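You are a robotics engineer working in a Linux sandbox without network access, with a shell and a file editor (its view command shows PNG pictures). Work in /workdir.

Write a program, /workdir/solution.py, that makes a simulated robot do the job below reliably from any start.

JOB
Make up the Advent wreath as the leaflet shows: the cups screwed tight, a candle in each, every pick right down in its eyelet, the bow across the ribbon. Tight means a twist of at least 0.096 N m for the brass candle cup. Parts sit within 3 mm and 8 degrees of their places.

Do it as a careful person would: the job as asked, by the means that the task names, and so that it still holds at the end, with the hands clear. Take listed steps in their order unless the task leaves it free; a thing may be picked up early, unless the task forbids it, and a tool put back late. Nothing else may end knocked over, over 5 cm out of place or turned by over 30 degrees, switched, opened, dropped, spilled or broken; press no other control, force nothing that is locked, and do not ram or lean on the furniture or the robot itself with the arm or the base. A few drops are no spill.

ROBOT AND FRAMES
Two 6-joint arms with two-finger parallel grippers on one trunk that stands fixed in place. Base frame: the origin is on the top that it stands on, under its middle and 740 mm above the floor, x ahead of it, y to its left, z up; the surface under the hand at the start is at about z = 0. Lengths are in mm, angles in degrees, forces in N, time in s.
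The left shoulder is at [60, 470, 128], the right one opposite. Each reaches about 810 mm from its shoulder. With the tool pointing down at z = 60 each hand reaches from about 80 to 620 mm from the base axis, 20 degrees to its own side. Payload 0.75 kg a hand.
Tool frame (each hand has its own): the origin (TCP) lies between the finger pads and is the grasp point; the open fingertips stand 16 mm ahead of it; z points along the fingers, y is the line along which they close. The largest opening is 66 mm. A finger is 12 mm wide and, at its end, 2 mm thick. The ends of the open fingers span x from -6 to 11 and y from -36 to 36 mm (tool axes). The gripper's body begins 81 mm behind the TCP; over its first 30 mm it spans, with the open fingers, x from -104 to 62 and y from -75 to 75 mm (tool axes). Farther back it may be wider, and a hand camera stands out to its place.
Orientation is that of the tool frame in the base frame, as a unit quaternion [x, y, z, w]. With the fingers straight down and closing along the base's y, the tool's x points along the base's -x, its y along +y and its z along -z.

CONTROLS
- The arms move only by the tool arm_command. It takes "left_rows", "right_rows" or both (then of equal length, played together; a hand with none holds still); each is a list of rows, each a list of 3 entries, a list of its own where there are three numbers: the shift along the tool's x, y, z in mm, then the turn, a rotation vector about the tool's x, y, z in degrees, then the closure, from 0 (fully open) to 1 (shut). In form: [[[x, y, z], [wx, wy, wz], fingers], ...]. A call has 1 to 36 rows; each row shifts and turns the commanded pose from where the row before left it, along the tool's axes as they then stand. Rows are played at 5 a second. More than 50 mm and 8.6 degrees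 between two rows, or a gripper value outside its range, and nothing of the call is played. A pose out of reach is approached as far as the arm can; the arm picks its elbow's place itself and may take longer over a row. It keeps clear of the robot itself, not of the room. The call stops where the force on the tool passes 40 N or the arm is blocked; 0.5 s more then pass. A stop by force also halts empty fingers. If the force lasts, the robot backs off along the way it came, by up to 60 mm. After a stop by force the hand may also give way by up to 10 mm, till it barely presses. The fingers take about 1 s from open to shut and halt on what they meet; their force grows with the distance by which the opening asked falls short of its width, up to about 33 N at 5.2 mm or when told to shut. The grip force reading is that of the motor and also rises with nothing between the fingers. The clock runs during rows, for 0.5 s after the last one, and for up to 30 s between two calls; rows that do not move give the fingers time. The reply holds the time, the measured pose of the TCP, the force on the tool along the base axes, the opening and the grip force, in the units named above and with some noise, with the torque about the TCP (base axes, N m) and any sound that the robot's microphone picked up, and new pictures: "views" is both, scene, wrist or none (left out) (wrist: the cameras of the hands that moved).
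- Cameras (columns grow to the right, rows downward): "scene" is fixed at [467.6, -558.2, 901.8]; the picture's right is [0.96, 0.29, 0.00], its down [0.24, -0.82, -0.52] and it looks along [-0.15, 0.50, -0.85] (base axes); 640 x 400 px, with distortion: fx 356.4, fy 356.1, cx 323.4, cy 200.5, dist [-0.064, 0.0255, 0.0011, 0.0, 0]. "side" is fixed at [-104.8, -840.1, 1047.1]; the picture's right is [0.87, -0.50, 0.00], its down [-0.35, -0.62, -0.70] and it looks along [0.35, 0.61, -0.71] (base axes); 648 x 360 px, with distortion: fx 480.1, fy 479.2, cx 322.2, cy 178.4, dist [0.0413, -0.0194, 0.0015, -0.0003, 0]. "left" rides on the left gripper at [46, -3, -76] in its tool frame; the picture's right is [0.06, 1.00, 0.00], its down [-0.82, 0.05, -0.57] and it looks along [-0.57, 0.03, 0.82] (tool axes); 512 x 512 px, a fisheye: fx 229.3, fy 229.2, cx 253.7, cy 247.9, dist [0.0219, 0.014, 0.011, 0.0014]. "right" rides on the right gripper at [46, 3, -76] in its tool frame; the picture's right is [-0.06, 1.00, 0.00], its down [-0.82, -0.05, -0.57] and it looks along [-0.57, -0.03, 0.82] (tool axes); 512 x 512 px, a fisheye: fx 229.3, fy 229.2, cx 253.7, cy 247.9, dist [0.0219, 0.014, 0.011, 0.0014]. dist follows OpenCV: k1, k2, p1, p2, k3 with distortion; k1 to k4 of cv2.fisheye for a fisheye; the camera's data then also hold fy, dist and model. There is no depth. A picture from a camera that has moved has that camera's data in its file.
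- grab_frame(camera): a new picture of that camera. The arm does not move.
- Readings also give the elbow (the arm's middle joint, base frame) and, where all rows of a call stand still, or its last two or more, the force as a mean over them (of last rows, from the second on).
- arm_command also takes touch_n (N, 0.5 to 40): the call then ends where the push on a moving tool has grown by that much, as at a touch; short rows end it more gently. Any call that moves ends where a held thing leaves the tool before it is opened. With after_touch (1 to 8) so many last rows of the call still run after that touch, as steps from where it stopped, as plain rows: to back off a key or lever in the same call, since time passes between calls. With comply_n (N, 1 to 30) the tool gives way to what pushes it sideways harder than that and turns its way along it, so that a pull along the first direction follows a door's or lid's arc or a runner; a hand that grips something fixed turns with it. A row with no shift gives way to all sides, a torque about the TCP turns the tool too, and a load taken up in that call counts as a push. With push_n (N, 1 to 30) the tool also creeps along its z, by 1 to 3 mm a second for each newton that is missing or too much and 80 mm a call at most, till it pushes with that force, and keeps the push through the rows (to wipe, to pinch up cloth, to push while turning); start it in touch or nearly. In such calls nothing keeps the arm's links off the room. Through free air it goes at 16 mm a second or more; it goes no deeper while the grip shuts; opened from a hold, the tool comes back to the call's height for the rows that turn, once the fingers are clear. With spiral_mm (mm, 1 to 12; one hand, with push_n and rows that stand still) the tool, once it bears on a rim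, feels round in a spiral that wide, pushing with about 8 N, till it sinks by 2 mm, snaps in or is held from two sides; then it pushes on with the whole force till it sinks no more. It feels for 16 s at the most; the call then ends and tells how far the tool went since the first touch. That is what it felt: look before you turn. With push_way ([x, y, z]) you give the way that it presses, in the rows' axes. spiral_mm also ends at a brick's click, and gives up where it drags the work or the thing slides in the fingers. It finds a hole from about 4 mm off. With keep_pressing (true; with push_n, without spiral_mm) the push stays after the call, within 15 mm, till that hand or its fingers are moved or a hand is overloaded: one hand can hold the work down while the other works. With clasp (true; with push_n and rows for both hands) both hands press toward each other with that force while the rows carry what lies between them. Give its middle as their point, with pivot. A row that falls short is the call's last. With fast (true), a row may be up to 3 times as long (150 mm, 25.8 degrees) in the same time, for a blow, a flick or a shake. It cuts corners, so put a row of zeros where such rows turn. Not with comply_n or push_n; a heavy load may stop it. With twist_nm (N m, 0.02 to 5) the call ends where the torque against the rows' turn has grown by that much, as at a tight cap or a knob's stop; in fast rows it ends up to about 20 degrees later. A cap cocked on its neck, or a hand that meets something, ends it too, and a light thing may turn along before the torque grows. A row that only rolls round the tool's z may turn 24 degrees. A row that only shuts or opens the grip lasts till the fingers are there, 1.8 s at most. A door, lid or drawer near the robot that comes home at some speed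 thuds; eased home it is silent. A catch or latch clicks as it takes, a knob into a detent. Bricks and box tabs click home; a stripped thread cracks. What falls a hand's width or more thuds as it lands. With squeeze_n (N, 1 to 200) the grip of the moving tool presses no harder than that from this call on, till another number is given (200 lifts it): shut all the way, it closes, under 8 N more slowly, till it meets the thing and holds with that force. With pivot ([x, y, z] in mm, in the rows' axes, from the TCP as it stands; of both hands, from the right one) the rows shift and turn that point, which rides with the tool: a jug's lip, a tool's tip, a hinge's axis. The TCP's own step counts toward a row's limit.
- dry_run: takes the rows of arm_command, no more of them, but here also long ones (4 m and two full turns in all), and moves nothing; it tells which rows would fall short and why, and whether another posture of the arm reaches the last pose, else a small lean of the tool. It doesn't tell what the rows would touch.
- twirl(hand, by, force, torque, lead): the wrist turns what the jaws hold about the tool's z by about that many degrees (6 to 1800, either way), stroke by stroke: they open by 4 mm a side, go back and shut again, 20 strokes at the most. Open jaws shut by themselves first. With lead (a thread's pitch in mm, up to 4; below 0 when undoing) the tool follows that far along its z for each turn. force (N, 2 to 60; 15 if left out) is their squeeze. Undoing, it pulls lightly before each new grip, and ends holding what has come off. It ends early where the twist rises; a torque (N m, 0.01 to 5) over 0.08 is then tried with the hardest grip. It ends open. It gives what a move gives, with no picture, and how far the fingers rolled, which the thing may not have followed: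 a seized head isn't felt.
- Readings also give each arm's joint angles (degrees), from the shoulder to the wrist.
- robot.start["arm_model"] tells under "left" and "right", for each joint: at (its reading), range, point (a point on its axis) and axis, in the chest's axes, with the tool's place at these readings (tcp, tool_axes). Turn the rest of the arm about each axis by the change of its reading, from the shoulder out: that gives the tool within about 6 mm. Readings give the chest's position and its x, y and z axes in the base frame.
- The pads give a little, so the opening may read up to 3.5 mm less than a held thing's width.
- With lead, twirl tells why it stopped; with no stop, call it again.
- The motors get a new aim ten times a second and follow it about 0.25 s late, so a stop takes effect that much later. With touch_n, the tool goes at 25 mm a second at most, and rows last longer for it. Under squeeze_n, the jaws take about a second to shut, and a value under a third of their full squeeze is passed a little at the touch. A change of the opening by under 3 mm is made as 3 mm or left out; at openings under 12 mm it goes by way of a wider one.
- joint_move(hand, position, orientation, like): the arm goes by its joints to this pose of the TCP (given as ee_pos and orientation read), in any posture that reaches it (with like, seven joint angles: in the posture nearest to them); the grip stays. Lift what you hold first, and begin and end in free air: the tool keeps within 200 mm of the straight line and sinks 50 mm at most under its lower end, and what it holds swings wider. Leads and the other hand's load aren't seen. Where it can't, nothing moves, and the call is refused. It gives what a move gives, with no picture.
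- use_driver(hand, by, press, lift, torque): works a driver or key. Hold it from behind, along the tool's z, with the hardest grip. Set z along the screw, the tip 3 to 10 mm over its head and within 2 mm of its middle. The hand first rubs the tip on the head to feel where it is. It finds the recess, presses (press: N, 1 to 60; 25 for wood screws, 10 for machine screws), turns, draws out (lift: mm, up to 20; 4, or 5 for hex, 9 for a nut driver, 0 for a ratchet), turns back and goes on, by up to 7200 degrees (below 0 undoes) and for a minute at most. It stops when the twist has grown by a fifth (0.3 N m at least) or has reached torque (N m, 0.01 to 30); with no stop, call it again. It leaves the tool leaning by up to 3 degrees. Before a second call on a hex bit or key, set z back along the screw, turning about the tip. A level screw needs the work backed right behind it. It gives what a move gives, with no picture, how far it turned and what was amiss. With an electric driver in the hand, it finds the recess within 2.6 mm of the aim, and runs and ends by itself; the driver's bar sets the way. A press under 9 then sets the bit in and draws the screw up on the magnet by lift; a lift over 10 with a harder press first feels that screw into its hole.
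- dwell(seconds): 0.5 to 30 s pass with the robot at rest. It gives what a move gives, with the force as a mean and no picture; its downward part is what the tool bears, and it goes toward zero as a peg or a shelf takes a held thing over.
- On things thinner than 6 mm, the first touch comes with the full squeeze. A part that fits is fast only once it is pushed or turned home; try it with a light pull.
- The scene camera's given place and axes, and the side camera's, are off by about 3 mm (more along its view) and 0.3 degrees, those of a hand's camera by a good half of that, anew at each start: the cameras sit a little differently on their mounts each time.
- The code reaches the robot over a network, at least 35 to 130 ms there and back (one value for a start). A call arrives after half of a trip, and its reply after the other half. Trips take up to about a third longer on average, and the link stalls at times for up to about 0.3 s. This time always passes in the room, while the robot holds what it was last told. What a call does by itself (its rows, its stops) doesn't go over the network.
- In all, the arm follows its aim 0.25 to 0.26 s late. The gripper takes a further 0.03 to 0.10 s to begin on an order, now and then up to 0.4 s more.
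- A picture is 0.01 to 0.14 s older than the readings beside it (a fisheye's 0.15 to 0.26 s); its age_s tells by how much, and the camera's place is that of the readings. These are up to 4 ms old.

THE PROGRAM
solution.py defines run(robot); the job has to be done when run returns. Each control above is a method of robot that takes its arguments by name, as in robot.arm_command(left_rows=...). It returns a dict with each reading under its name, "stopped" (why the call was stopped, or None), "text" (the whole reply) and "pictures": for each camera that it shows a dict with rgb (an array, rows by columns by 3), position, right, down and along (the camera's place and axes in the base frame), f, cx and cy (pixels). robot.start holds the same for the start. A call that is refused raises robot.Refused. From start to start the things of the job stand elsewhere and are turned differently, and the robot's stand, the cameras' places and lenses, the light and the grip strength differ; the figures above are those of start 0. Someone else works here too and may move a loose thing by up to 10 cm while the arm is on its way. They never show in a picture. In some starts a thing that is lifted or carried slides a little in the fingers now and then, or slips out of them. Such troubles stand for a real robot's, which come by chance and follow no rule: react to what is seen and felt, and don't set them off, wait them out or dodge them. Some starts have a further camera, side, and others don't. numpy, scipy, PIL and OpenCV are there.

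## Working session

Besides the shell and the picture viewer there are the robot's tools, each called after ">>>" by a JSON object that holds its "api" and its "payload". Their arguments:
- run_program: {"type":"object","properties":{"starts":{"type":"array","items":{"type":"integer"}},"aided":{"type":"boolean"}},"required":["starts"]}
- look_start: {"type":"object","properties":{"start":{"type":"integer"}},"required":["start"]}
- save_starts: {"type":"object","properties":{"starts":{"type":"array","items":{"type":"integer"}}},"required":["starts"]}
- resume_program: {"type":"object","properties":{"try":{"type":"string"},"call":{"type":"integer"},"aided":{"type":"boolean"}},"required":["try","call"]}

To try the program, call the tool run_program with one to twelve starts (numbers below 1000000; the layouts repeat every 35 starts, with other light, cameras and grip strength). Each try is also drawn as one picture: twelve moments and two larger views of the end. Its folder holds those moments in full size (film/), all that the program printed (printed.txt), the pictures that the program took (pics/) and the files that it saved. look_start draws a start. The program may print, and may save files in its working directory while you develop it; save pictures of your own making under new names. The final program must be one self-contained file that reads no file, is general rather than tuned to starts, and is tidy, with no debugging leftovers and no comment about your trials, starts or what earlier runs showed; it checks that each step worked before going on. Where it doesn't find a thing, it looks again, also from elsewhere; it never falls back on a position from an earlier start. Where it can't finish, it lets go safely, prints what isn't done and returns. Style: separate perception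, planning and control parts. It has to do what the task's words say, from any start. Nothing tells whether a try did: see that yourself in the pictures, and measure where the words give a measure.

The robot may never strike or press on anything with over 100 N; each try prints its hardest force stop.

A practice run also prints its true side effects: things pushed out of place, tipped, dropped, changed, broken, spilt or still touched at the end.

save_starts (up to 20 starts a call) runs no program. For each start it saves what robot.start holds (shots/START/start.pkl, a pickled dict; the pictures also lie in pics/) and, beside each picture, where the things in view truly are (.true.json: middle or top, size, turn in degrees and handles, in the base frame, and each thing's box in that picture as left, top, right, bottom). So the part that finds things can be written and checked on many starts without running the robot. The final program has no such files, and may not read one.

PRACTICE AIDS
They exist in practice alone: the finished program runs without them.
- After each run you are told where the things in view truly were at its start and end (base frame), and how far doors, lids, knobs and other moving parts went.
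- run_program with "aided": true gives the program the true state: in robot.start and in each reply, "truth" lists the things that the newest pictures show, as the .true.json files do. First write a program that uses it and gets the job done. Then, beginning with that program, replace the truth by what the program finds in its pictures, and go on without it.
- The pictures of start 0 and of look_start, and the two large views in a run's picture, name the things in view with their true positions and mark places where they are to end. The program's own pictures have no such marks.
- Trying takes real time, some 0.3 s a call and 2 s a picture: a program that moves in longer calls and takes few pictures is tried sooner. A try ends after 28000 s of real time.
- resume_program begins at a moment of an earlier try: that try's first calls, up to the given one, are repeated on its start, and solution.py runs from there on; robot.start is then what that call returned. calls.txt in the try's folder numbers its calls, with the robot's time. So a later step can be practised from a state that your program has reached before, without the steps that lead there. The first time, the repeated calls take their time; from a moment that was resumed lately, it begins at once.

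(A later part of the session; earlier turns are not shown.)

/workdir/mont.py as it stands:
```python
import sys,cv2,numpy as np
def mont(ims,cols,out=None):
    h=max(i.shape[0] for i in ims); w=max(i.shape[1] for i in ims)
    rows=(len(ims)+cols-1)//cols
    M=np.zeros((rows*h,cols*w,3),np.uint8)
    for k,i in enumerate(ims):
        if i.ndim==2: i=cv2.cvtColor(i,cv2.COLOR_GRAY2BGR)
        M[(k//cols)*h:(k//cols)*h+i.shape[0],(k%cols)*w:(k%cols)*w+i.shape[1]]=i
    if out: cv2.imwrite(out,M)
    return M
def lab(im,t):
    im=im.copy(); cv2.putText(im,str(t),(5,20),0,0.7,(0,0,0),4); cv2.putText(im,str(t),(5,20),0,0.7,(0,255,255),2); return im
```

View /workdir/v/a.png

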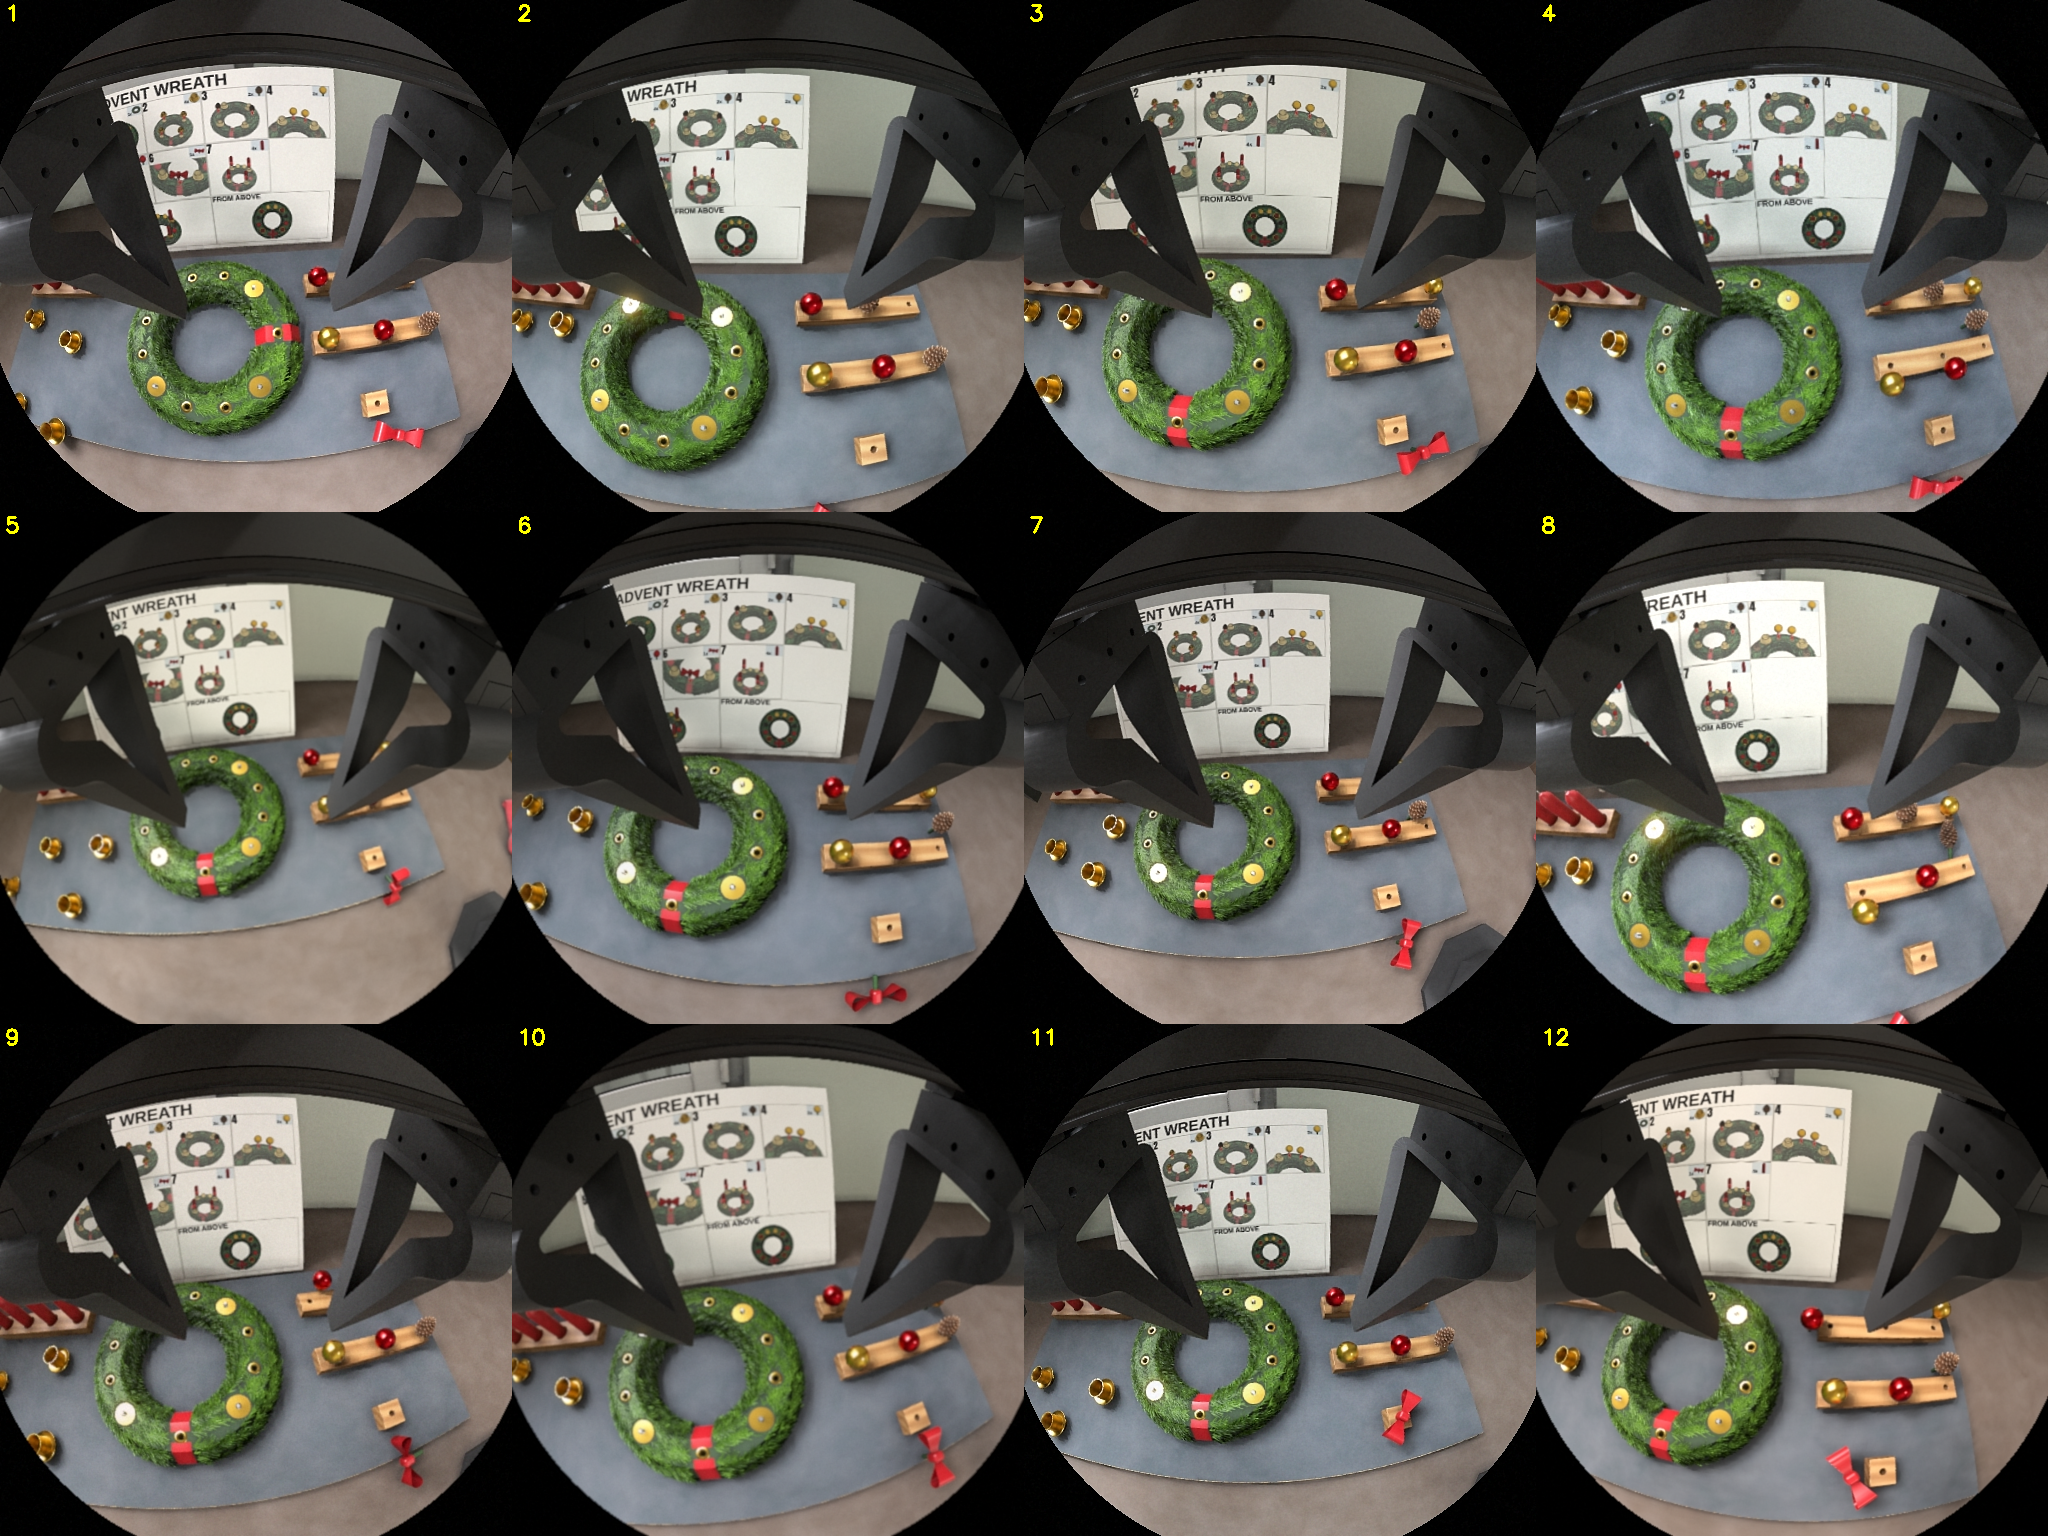

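View /workdir/v/b.png

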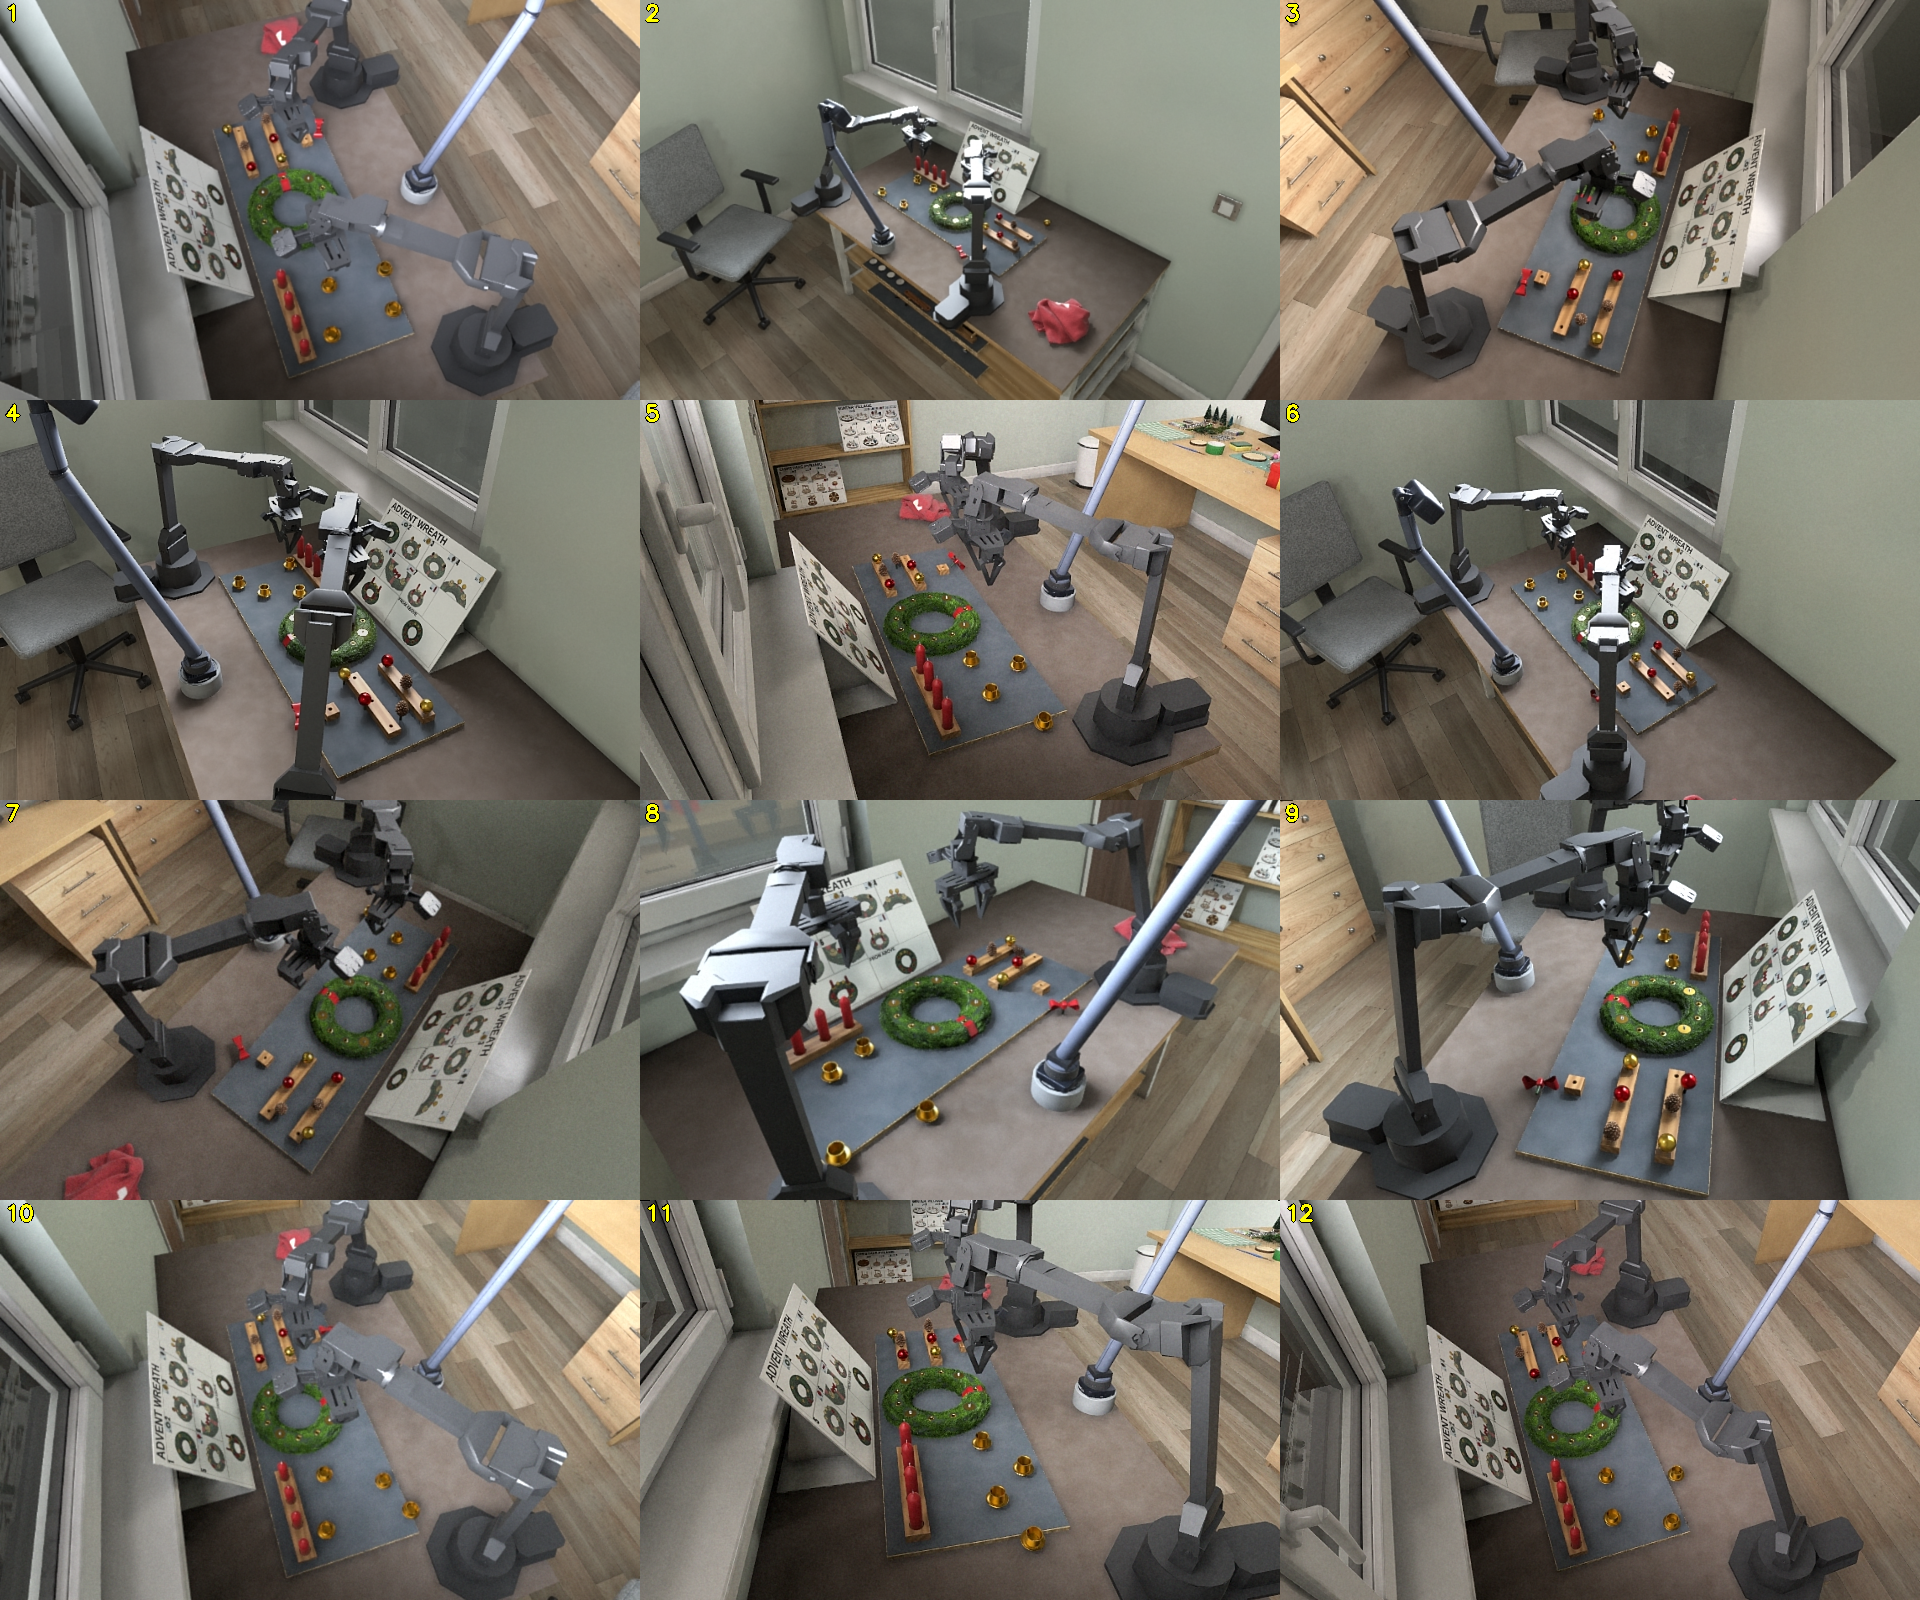

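```bash
cd /workdir
cat > solution.py <<'E'
import numpy as np, os, pickle, time
from scipy.spatial.transform import Rotation as Rot
DOWN=np.diag([-1.,1.,-1.])
def R_of(yaw=0,pitch=0):
    return (Rot.from_euler('z',yaw,degrees=True)*Rot.from_euler('y',-pitch,degrees=True)).as_matrix()@DOWN
class Arm:
    def __init__(s,robot,h,S): s.r=robot; s.h=h; s.S=S
    def pose(s):
        d=s.S['last']; return np.array(d[s.h+'_ee_pos'],float),Rot.from_quat(d[s.h+'_orientation']).as_matrix()
    def move(s,p,R,g=0,step=25,hold=1,**kw):
        p0,R0=s.pose(); p=np.array(p,float)
        rv=Rot.from_matrix(R0.T@R).as_rotvec(degrees=True)
        n=int(max(1,np.ceil(np.linalg.norm(p-p0)/step),np.ceil(np.linalg.norm(rv)/7)))
        rows=[]
        for i in range(n):
            Ri=R0@Rot.from_rotvec(rv*i/n,degrees=True).as_matrix()
            rows.append([list(Ri.T@(p-p0)/n),list(rv/n),g])
        rows+=[[[0,0,0],[0,0,0],g]]*hold
        d=s.r.arm_command(**{s.h+'_rows':rows},**kw); s.S['last']=d
        p1,R1=s.pose()
        print(s.h,'err',(p1-p).round(1),Rot.from_matrix(R.T@R1).as_rotvec(degrees=True).round(1),d['stopped'],d[s.h+'_force'],d['time_s'])
        return d
def run(robot):
    print(os.getcwd(), os.listdir('.'), os.path.exists('/workdir/mont.py'))
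    print([a for a in dir(robot) if not a.startswith('_')])
    S={'last':robot.start}
    L=Arm(robot,'left',S); R=Arm(robot,'right',S)
    print(robot.start.get('truth'))
    d=robot.dwell(seconds=3); print(d['text'], d.keys())
    d=robot.grab_frame(camera='scene'); print(d['text'], d.keys()); print(d.get('truth'))
    L.move([300,250,230],R_of(0),views='none')
    R.move([380,-60,200],R_of(0,30),views='none')
    d=R.move([380,-60,200],R_of(0,30),views='wrist'); print(d['text'])
    R.move([470,-10,220],R_of(0,30),views='wrist')
    R.move([470,-120,220],R_of(0,30),views='wrist')
    R.move([440,-140,130],R_of(0,30),views='wrist')
    R.move([440,-20,130],R_of(0,30),views='wrist')
    R.move([376,-64,150],R_of(0,0),views='wrist')
    R.move([376,-64,150],R_of(0,0),views='none')
    R.move([376,-64,150],R_of(0,0),views='none')
    R.move([376,-64,150],R_of(0,0),views='wrist')
    R.move([290,-64,90],R_of(0,0),views='wrist')
    R.move([290,-64,150],R_of(0,0),views='none')
    R.move([320,-300,110],R_of(0,0),views='wrist')
    R.move([250,-380,70],R_of(0,30),views='wrist')
    R.move([250,-380,120],R_of(0,0),views='none')
    R.move([170,-303,70],R_of(0,0),views='wrist')
    R.move([170,-303,70],R_of(90,0),views='wrist')
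    L.move([306,149,80],R_of(0,0),views='wrist')
    L.move([203,306,70],R_of(0,0),views='wrist')
    L.move([400,240,120],R_of(0,30),views='both')
E
```

```text
(no output)
```

>>> {"api": "run_program", "payload": {"starts": [0], "aided": true}}

```text
start 0: the program ran to its end; ended at 42 s after 23 calls; force stops 0; side effects: none; picture: runs/004_start0/film.png
truly, at the start (base frame, mm): fir ring middle [376.0, -64.0, 32.0], turned -94.0 degrees; advent candle middle [470.0, 110.0, 63.0], turned -94.0 degrees; advent candle middle [474.0, 170.0, 63.0], turned -94.0 degrees; advent candle middle [478.0, 230.0, 63.0], turned -94.0 degrees; advent candle middle [481.0, 290.0, 63.0], turned -94.0 degrees; red bauble pick middle [453.0, -272.0, 38.0], turned -33.0 degrees; pine cone pick middle [423.0, -338.0, 45.0], turned -94.0 degrees; gold bauble pick middle [418.0, -418.0, 40.0], turned -94.0 degrees; gold bauble pick middle [338.0, -252.0, 40.0], turned -94.0 degrees; red bauble pick middle [333.0, -332.0, 40.0], turned -94.0 degrees; pine cone pick middle [299.0, -398.0, 43.0], turned -85.0 degrees; stiff bow pick middle [164.0, -303.0, 18.0], turned 3.0 degrees; brass candle cup middle [377.0, 136.0, 28.0], turned -94.0 degrees; brass candle cup middle [408.0, 198.0, 28.0], turned -17.0 degrees; brass candle cup middle [306.0, 149.0, 28.0], turned -2.0 degrees; brass candle cup middle [203.0, 306.0, 20.0], turned 167.0 degrees
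truly, at the end (base frame, mm): fir ring middle [376.0, -64.0, 32.0], turned -94.0 degrees; advent candle middle [470.0, 110.0, 63.0], turned -94.0 degrees; advent candle middle [474.0, 170.0, 63.0], turned -94.0 degrees; advent candle middle [478.0, 230.0, 63.0], turned -94.0 degrees; advent candle middle [481.0, 290.0, 63.0], turned -94.0 degrees; red bauble pick middle [453.0, -272.0, 38.0], turned -33.0 degrees; pine cone pick middle [423.0, -338.0, 45.0], turned -94.0 degrees; gold bauble pick middle [418.0, -418.0, 40.0], turned -94.0 degrees; gold bauble pick middle [338.0, -252.0, 40.0], turned -94.0 degrees; red bauble pick middle [333.0, -332.0, 40.0], turned -94.0 degrees; pine cone pick middle [299.0, -398.0, 43.0], turned -85.0 degrees; stiff bow pick middle [164.0, -303.0, 18.0], turned 3.0 degrees; brass candle cup middle [377.0, 136.0, 28.0], turned -94.0 degrees; brass candle cup middle [408.0, 198.0, 28.0], turned -17.0 degrees; brass candle cup middle [306.0, 149.0, 28.0], turned -2.0 degrees; brass candle cup middle [203.0, 306.0, 20.0], turned 167.0 degrees
e': 'brass candle cup', 'centre': [306.0, 149.0, 28.0], 'size': [42.0, 42.0, 32.0], 'yaw': -2.0, 'tilt': 0, 'foot_top_z': [12.0, 44.0]}, {'name': 'brass candle cup', 'centre': [203.0, 306.0, 20.0], 'size': [42.0, 42.0, 32.0], 'yaw': 167.0, 'tilt': 63, 'foot_top_z': [-7.0, 48.0]}]
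left err [-1.9  0.1 -1.8] [0.2 0.2 0. ] None [0.8, -1.5, 0.4] 5.6
right err [-0.5 -2.   1.5] [0.4 0.5 0.1] None [-0.4, -3.2, 0.3] 7.4
right err [1.2 0.4 2.2] [-0.3 -0.1  0.3] None [-0.7, -0.4, 0.9] 8.4
time_s: 8.4
left_ee_pos: [298.1, 250.2, 228.1]
left_orientation: [0.0, 1.0, -0.003, -0.002]
left_force: [1.3, -2.4, 1.5]
left_ft_torque: [0.04, 0.02, 0.01]
left_opening: 65.9
left_grasp_force: 0.2
left_joint angles: [42.4, -6.7, 0.0, 97.6, 0.4, 89.1, 42.4]
left_elbow: [78.2, 454.0, 433.0]
right_ee_pos: [381.2, -59.6, 202.2]
right_orientation: [0.002, 0.966, 0.003, 0.26]
right_force: [-0.7, -0.4, 0.9]
right_ft_torque: [-0.01, 0.07, 0.0]
right_opening: 65.9
right_grasp_force: 0.2
right_joint angles: [61.7, 21.5, 0.0, 70.5, -27.2, 74.1, 66.1]
right_elbow: [138.0, -324.1, 385.1]
right joints allow a turn about the tool's z of: [100.0, -240.0]
chest position: [-0.0, 0.1, 127.8]
chest axes: [[1.0, 0.0, 0.0], [0.0, 1.0, 0.0], [0.0, 0.0, 1.0]]
right err [-14.1  -0.1  -7.5] [ 0.1  0.1 -0.4] None [-2.0, -2.6, -1.3] 10.0
right err [ 4.1 -1.8 -6.2] [0.1 0.3 0.2] None [3.7, 3.5, 0.9] 11.8
right err [-0.2 -3.9  2. ] [ 0.3  0.2 -0.3] None [2.9, 3.4, 0.7] 13.3
right err [-1.2  0.8  9.3] [-0.3 -0.9  0.1] None [-2.3, -4.4, -1.0] 15.1
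right err [ -2.1   1.9 -12.6] [ 0.8  0.5 -0.3] None [-0.5, 0.4, -1.8] 16.9
right err [-0.4  0.6 -3.3] [ 0.5  0.5 -0.1] None [1.1, 1.1, -1.3] 17.8
right err [0.3 1.5 2. ] [-0.5 -0.2  0. ] None [0.0, 1.2, -0.9] 18.8
right err [-0.1 -1.2  2.5] [-0.3 -0.1  0.1] None [-0.4, -0.7, -1.2] 19.7
right err [ 7.2  0.5 -0.6] [ 0.  -0.3  0.3] None [2.8, 3.7, -0.7] 21.6
right err [-2.5 -3.8 -3.7] [0.6 0.  0. ] None [-0.2, -0.8, -1.1] 23.0
right err [-2.   5.1  7.4] [-1.7 -0.1 -0.1] None [3.1, 2.0, 0.4] 25.7
right err [ 3.1 -0.2  0.2] [ 0.1 -0.3  0.2] None [2.2, 0.4, 0.1] 27.5
right err [-5.8 -1.  -3.7] [-0.2  0.  -0.5] None [-1.7, -0.3, -1.2] 29.3
right err [6.7 1.1 3.2] [-0.5 -0.7  0.1] None [0.5, 0.0, 2.2] 31.0
right err [-0.3 -0.8  0.6] [-0.1  0.6  0.8] None [0.9, 2.3, 0.2] 34.4
left err [2.4 4.5 1.5] [-0.1  0.1  0. ] None [-1.5, 2.1, 0.2] 36.8
left err [-0.2 -5.7 -0.9] [ 0.3 -0.3 -0.2] None [1.6, -1.4, 0.1] 39.1
left err [-5.3  1.9  0.8] [-0.2  0.5  0.5] None [-2.3, 0.7, 1.2] 41.7
```

```bash
cd /workdir; ls runs/004_start0 runs/004_start0/pics runs/004_start0/film; cut -c1-400 runs/004_start0/printed.txt | head -45; head -8 runs/004_start0/calls.txt | cut -c1-300; python3 -c "
from mont import *
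import glob
fs=sorted(glob.glob('runs/004_start0/pics/*right.png'))
print(fs)
mont([cv2.resize(cv2.imread(f)[::-1,::-1],None,fx=2,fy=2,interpolation=cv2.INTER_CUBIC)[100:800,100:924] for f in fs[2:6]],2,'v/a.png')
"
```

```text
runs/004_start0:
calls.txt
film
film.png
pics
printed.txt
solution.py

runs/004_start0/film:
00_0s.png
01_4s.png
02_4s.png
03_10s.png
04_15s.png
05_22s.png
06_22s.png
07_28s.png
08_34s.png
09_42s.png
10_42s.png
11_42s.png

runs/004_start0/pics:
000_left.json
000_left.png
000_right.json
000_right.png
000_scene.json
000_scene.png
000_side.json
000_side.png
002_scene.json
002_scene.png
005_right.json
005_right.png
006_right.json
006_right.png
008_right.json
008_right.png
009_right.json
009_right.png
010_right.json
010_right.png
012_right.json
012_right.png
015_right.json
015_right.png
016_right.json
016_right.png
019_right.json
019_right.png
020_right.json
020_right.png
023_right.json
023_right.png
024_right.json
024_right.png
026_left.json
026_left.png
027_left.json
027_left.png
028_left.json
028_left.png
028_scene.json
028_scene.png
/workdir/runs/004_start0 ['.link', 'solution.py', 'printed.txt', 'pics'] True
['Refused', 'start']
[{'name': 'fir ring', 'centre': [376.0, -64.0, 32.0], 'size': [260.0, 256.0, 40.0], 'yaw': -94.0, 'tilt': 0, 'foot_top_z': [12.0, 52.0]}, {'name': 'advent candle', 'centre': [470.0, 110.0, 63.0], 'size': [22.0, 22.0, 101.0], 'yaw': -94.0, 'tilt': 0, 'foot_top_z': [12.0, 113.0]}, {'name': 'advent candle', 'centre': [474.0, 170.0, 63.0], 'size': [22.0, 22.0, 101.0], 'yaw': -94.0, 'tilt': 0, 'foot_to
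time_s: 3.6
left_ee_pos: [336.7, 104.3, 228.6]
left_orientation: [0.004, 1.0, 0.008, -0.007]
left_force: [1.4, -1.0, 0.1]
left_mean force: [1.06, -1.19, 0.81]
left_ft_torque: [0.06, 0.0, 0.04]
left_opening: 65.9
left_grasp_force: 0.0
left_joint angles: [52.9, 21.6, 0.0, 60.0, 0.1, 99.5, 52.4]
left_elbow: [160.0, 338.0, 384.9]
right_ee_pos: [321.8, -143.0, 229.5]
right_orientation: [-0.004, 1.0, -0.009, -0.007]
right_force: [-0.3, -0.8, -0.5]
right_mean force: [-0.28, -0.23, -0.3]
right_ft_torque: [0.03, 0.0, 0.0]
right_opening: 65.9
right_grasp_force: 0.0
right_joint angles: [51.3, 12.7, 0.0, 73.2, 0.0, 95.4, 50.9]
right_elbow: [137.0, -373.0, 408.1]
chest position: [-0.0, 0.1, 127.8]
chest axes: [[1.0, 0.0, 0.0], [0.0, 1.0, 0.0], [0.0, 0.0, 1.0]] dict_keys(['stopped', 'text', 'time_s', 'left_ee_pos', 'left_orientation', 'left_force', 'left_mean force', 'left_ft_torque', 'left_opening', 'left_grasp_force', 'left_joint angles', 'left_elbow', 'right_ee_pos', 'right_orientation', 'right_force', 'right_mean force', 'right_ft_torque', 'right_opening', 'right_grasp_force', 'right_joi
taken dict_keys(['stopped', 'text', 'taken', 'truth', 'pictures'])
[{'name': 'fir ring', 'centre': [376.0, -64.0, 32.0], 'size': [260.0, 256.0, 40.0], 'yaw': -94.0, 'tilt': 0, 'foot_top_z': [12.0, 52.0]}, {'name': 'advent candle', 'centre': [470.0, 110.0, 63.0], 'size': [22.0, 22.0, 101.0], 'yaw': -94.0, 'tilt': 0, 'foot_top_z': [12.0, 113.0]}, {'name': 'advent candle', 'centre': [474.0, 170.0, 63.0], 'size': [22.0, 22.0, 101.0], 'yaw': -94.0, 'tilt': 0, 'foot_to
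left err [-1.9  0.1 -1.8] [0.2 0.2 0. ] None [0.8, -1.5, 0.4] 5.6
right err [-0.5 -2.   1.5] [0.4 0.5 0.1] None [-0.4, -3.2, 0.3] 7.4
right err [1.2 0.4 2.2] [-0.3 -0.1  0.3] None [-0.7, -0.4, 0.9] 8.4
time_s: 8.4
left_ee_pos: [298.1, 250.2, 228.1]
left_orientation: [0.0, 1.0, -0.003, -0.002]
left_force: [1.3, -2.4, 1.5]
left_ft_torque: [0.04, 0.02, 0.01]
left_opening: 65.9
left_grasp_force: 0.2
left_joint angles: [42.4, -6.7, 0.0, 97.6, 0.4, 89.1, 42.4]
left_elbow: [78.2, 454.0, 433.0]
right_ee_pos: [381.2, -59.6, 202.2]
right_orientation: [0.002, 0.966, 0.003, 0.26]
right_force: [-0.7, -0.4, 0.9]
right_ft_torque: [-0.01, 0.07, 0.0]
right_opening: 65.9
right_grasp_force: 0.2
right_joint angles: [61.7, 21.5, 0.0, 70.5, -27.2, 74.1, 66.1]
1 3.6 s dwell
2 3.6 s grab_frame
3 5.6 s arm_command
4 7.4 s arm_command
5 8.4 s arm_command
6 10.0 s arm_command
7 11.8 s arm_command
8 13.3 s arm_command
['runs/004_start0/pics/000_right.png', 'runs/004_start0/pics/005_right.png', 'runs/004_start0/pics/006_right.png', 'runs/004_start0/pics/008_right.png', 'runs/004_start0/pics/009_right.png', 'runs/004_start0/pics/010_right.png', 'runs/004_start0/pics/012_right.png', 'runs/004_start0/pics/015_right.png', 'runs/004_start0/pics/016_right.png', 'runs/004_start0/pics/019_right.png', 'runs/004_start0/pics/020_right.png', 'runs/004_start0/pics/023_right.png', 'runs/004_start0/pics/024_right.png']
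```

View /workdir/v/a.png

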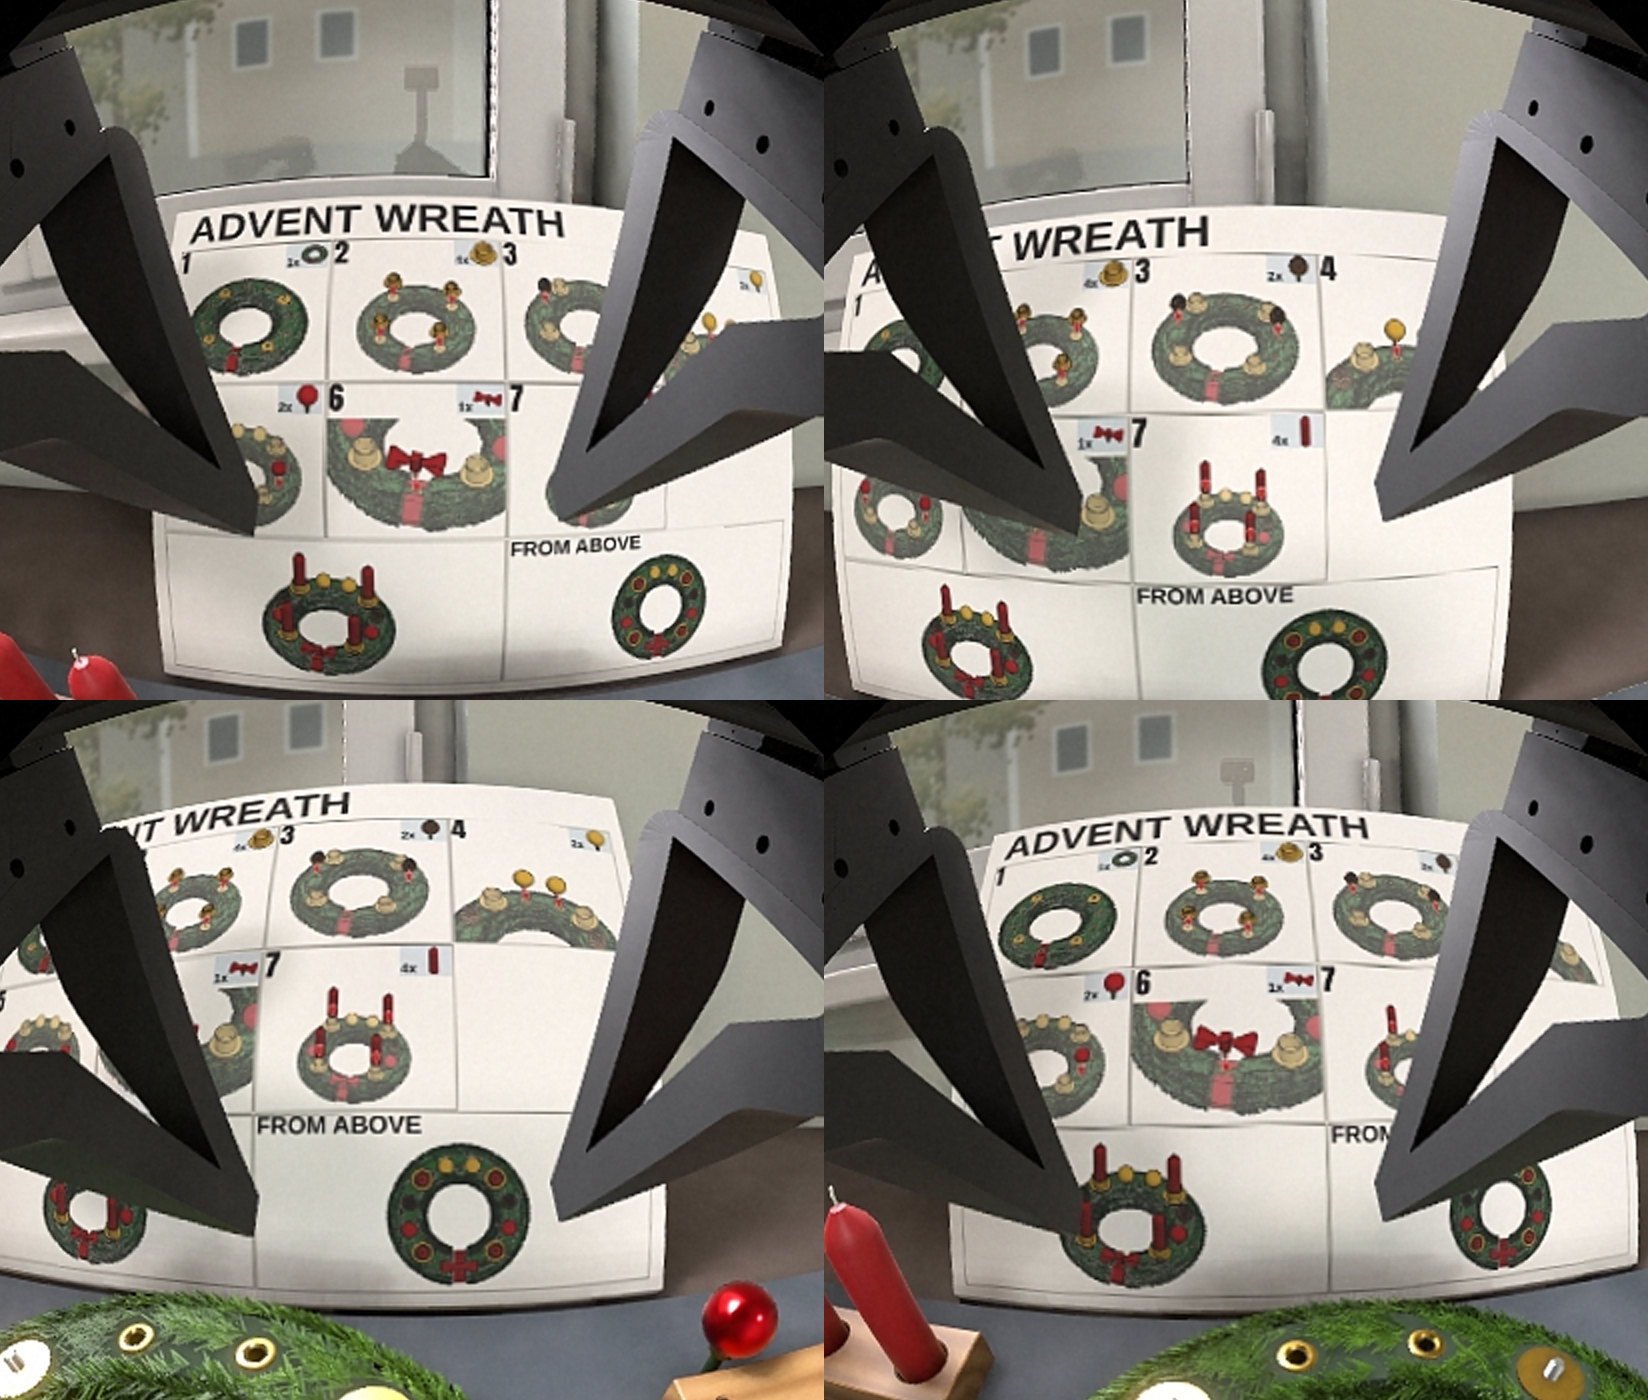

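```bash
cd /workdir; python3 -c "
from mont import *
import glob
P='runs/004_start0/pics/'
fs=['012_right','016_right','019_right','020_right','023_right','024_right','026_left','027_left','028_left']
mont([lab(cv2.resize(cv2.imread(P+f+'.png')[::-1,::-1],None,fx=1.3,fy=1.3,interpolation=cv2.INTER_CUBIC)[160:],f) for f in fs],3,'v/a.png')
ims=[]
import json,pickle
for s in range(35):
    im=cv2.imread(f'shots/{s}/pics/000_right.png')[::-1,::-1]
    ims.append(lab(cv2.resize(im[170:280,190:330],None,fx=1.6,fy=1.6,interpolation=cv2.INTER_CUBIC),s))
mont(ims,7,'v/b.png')
"
```

```text
(no output)
```

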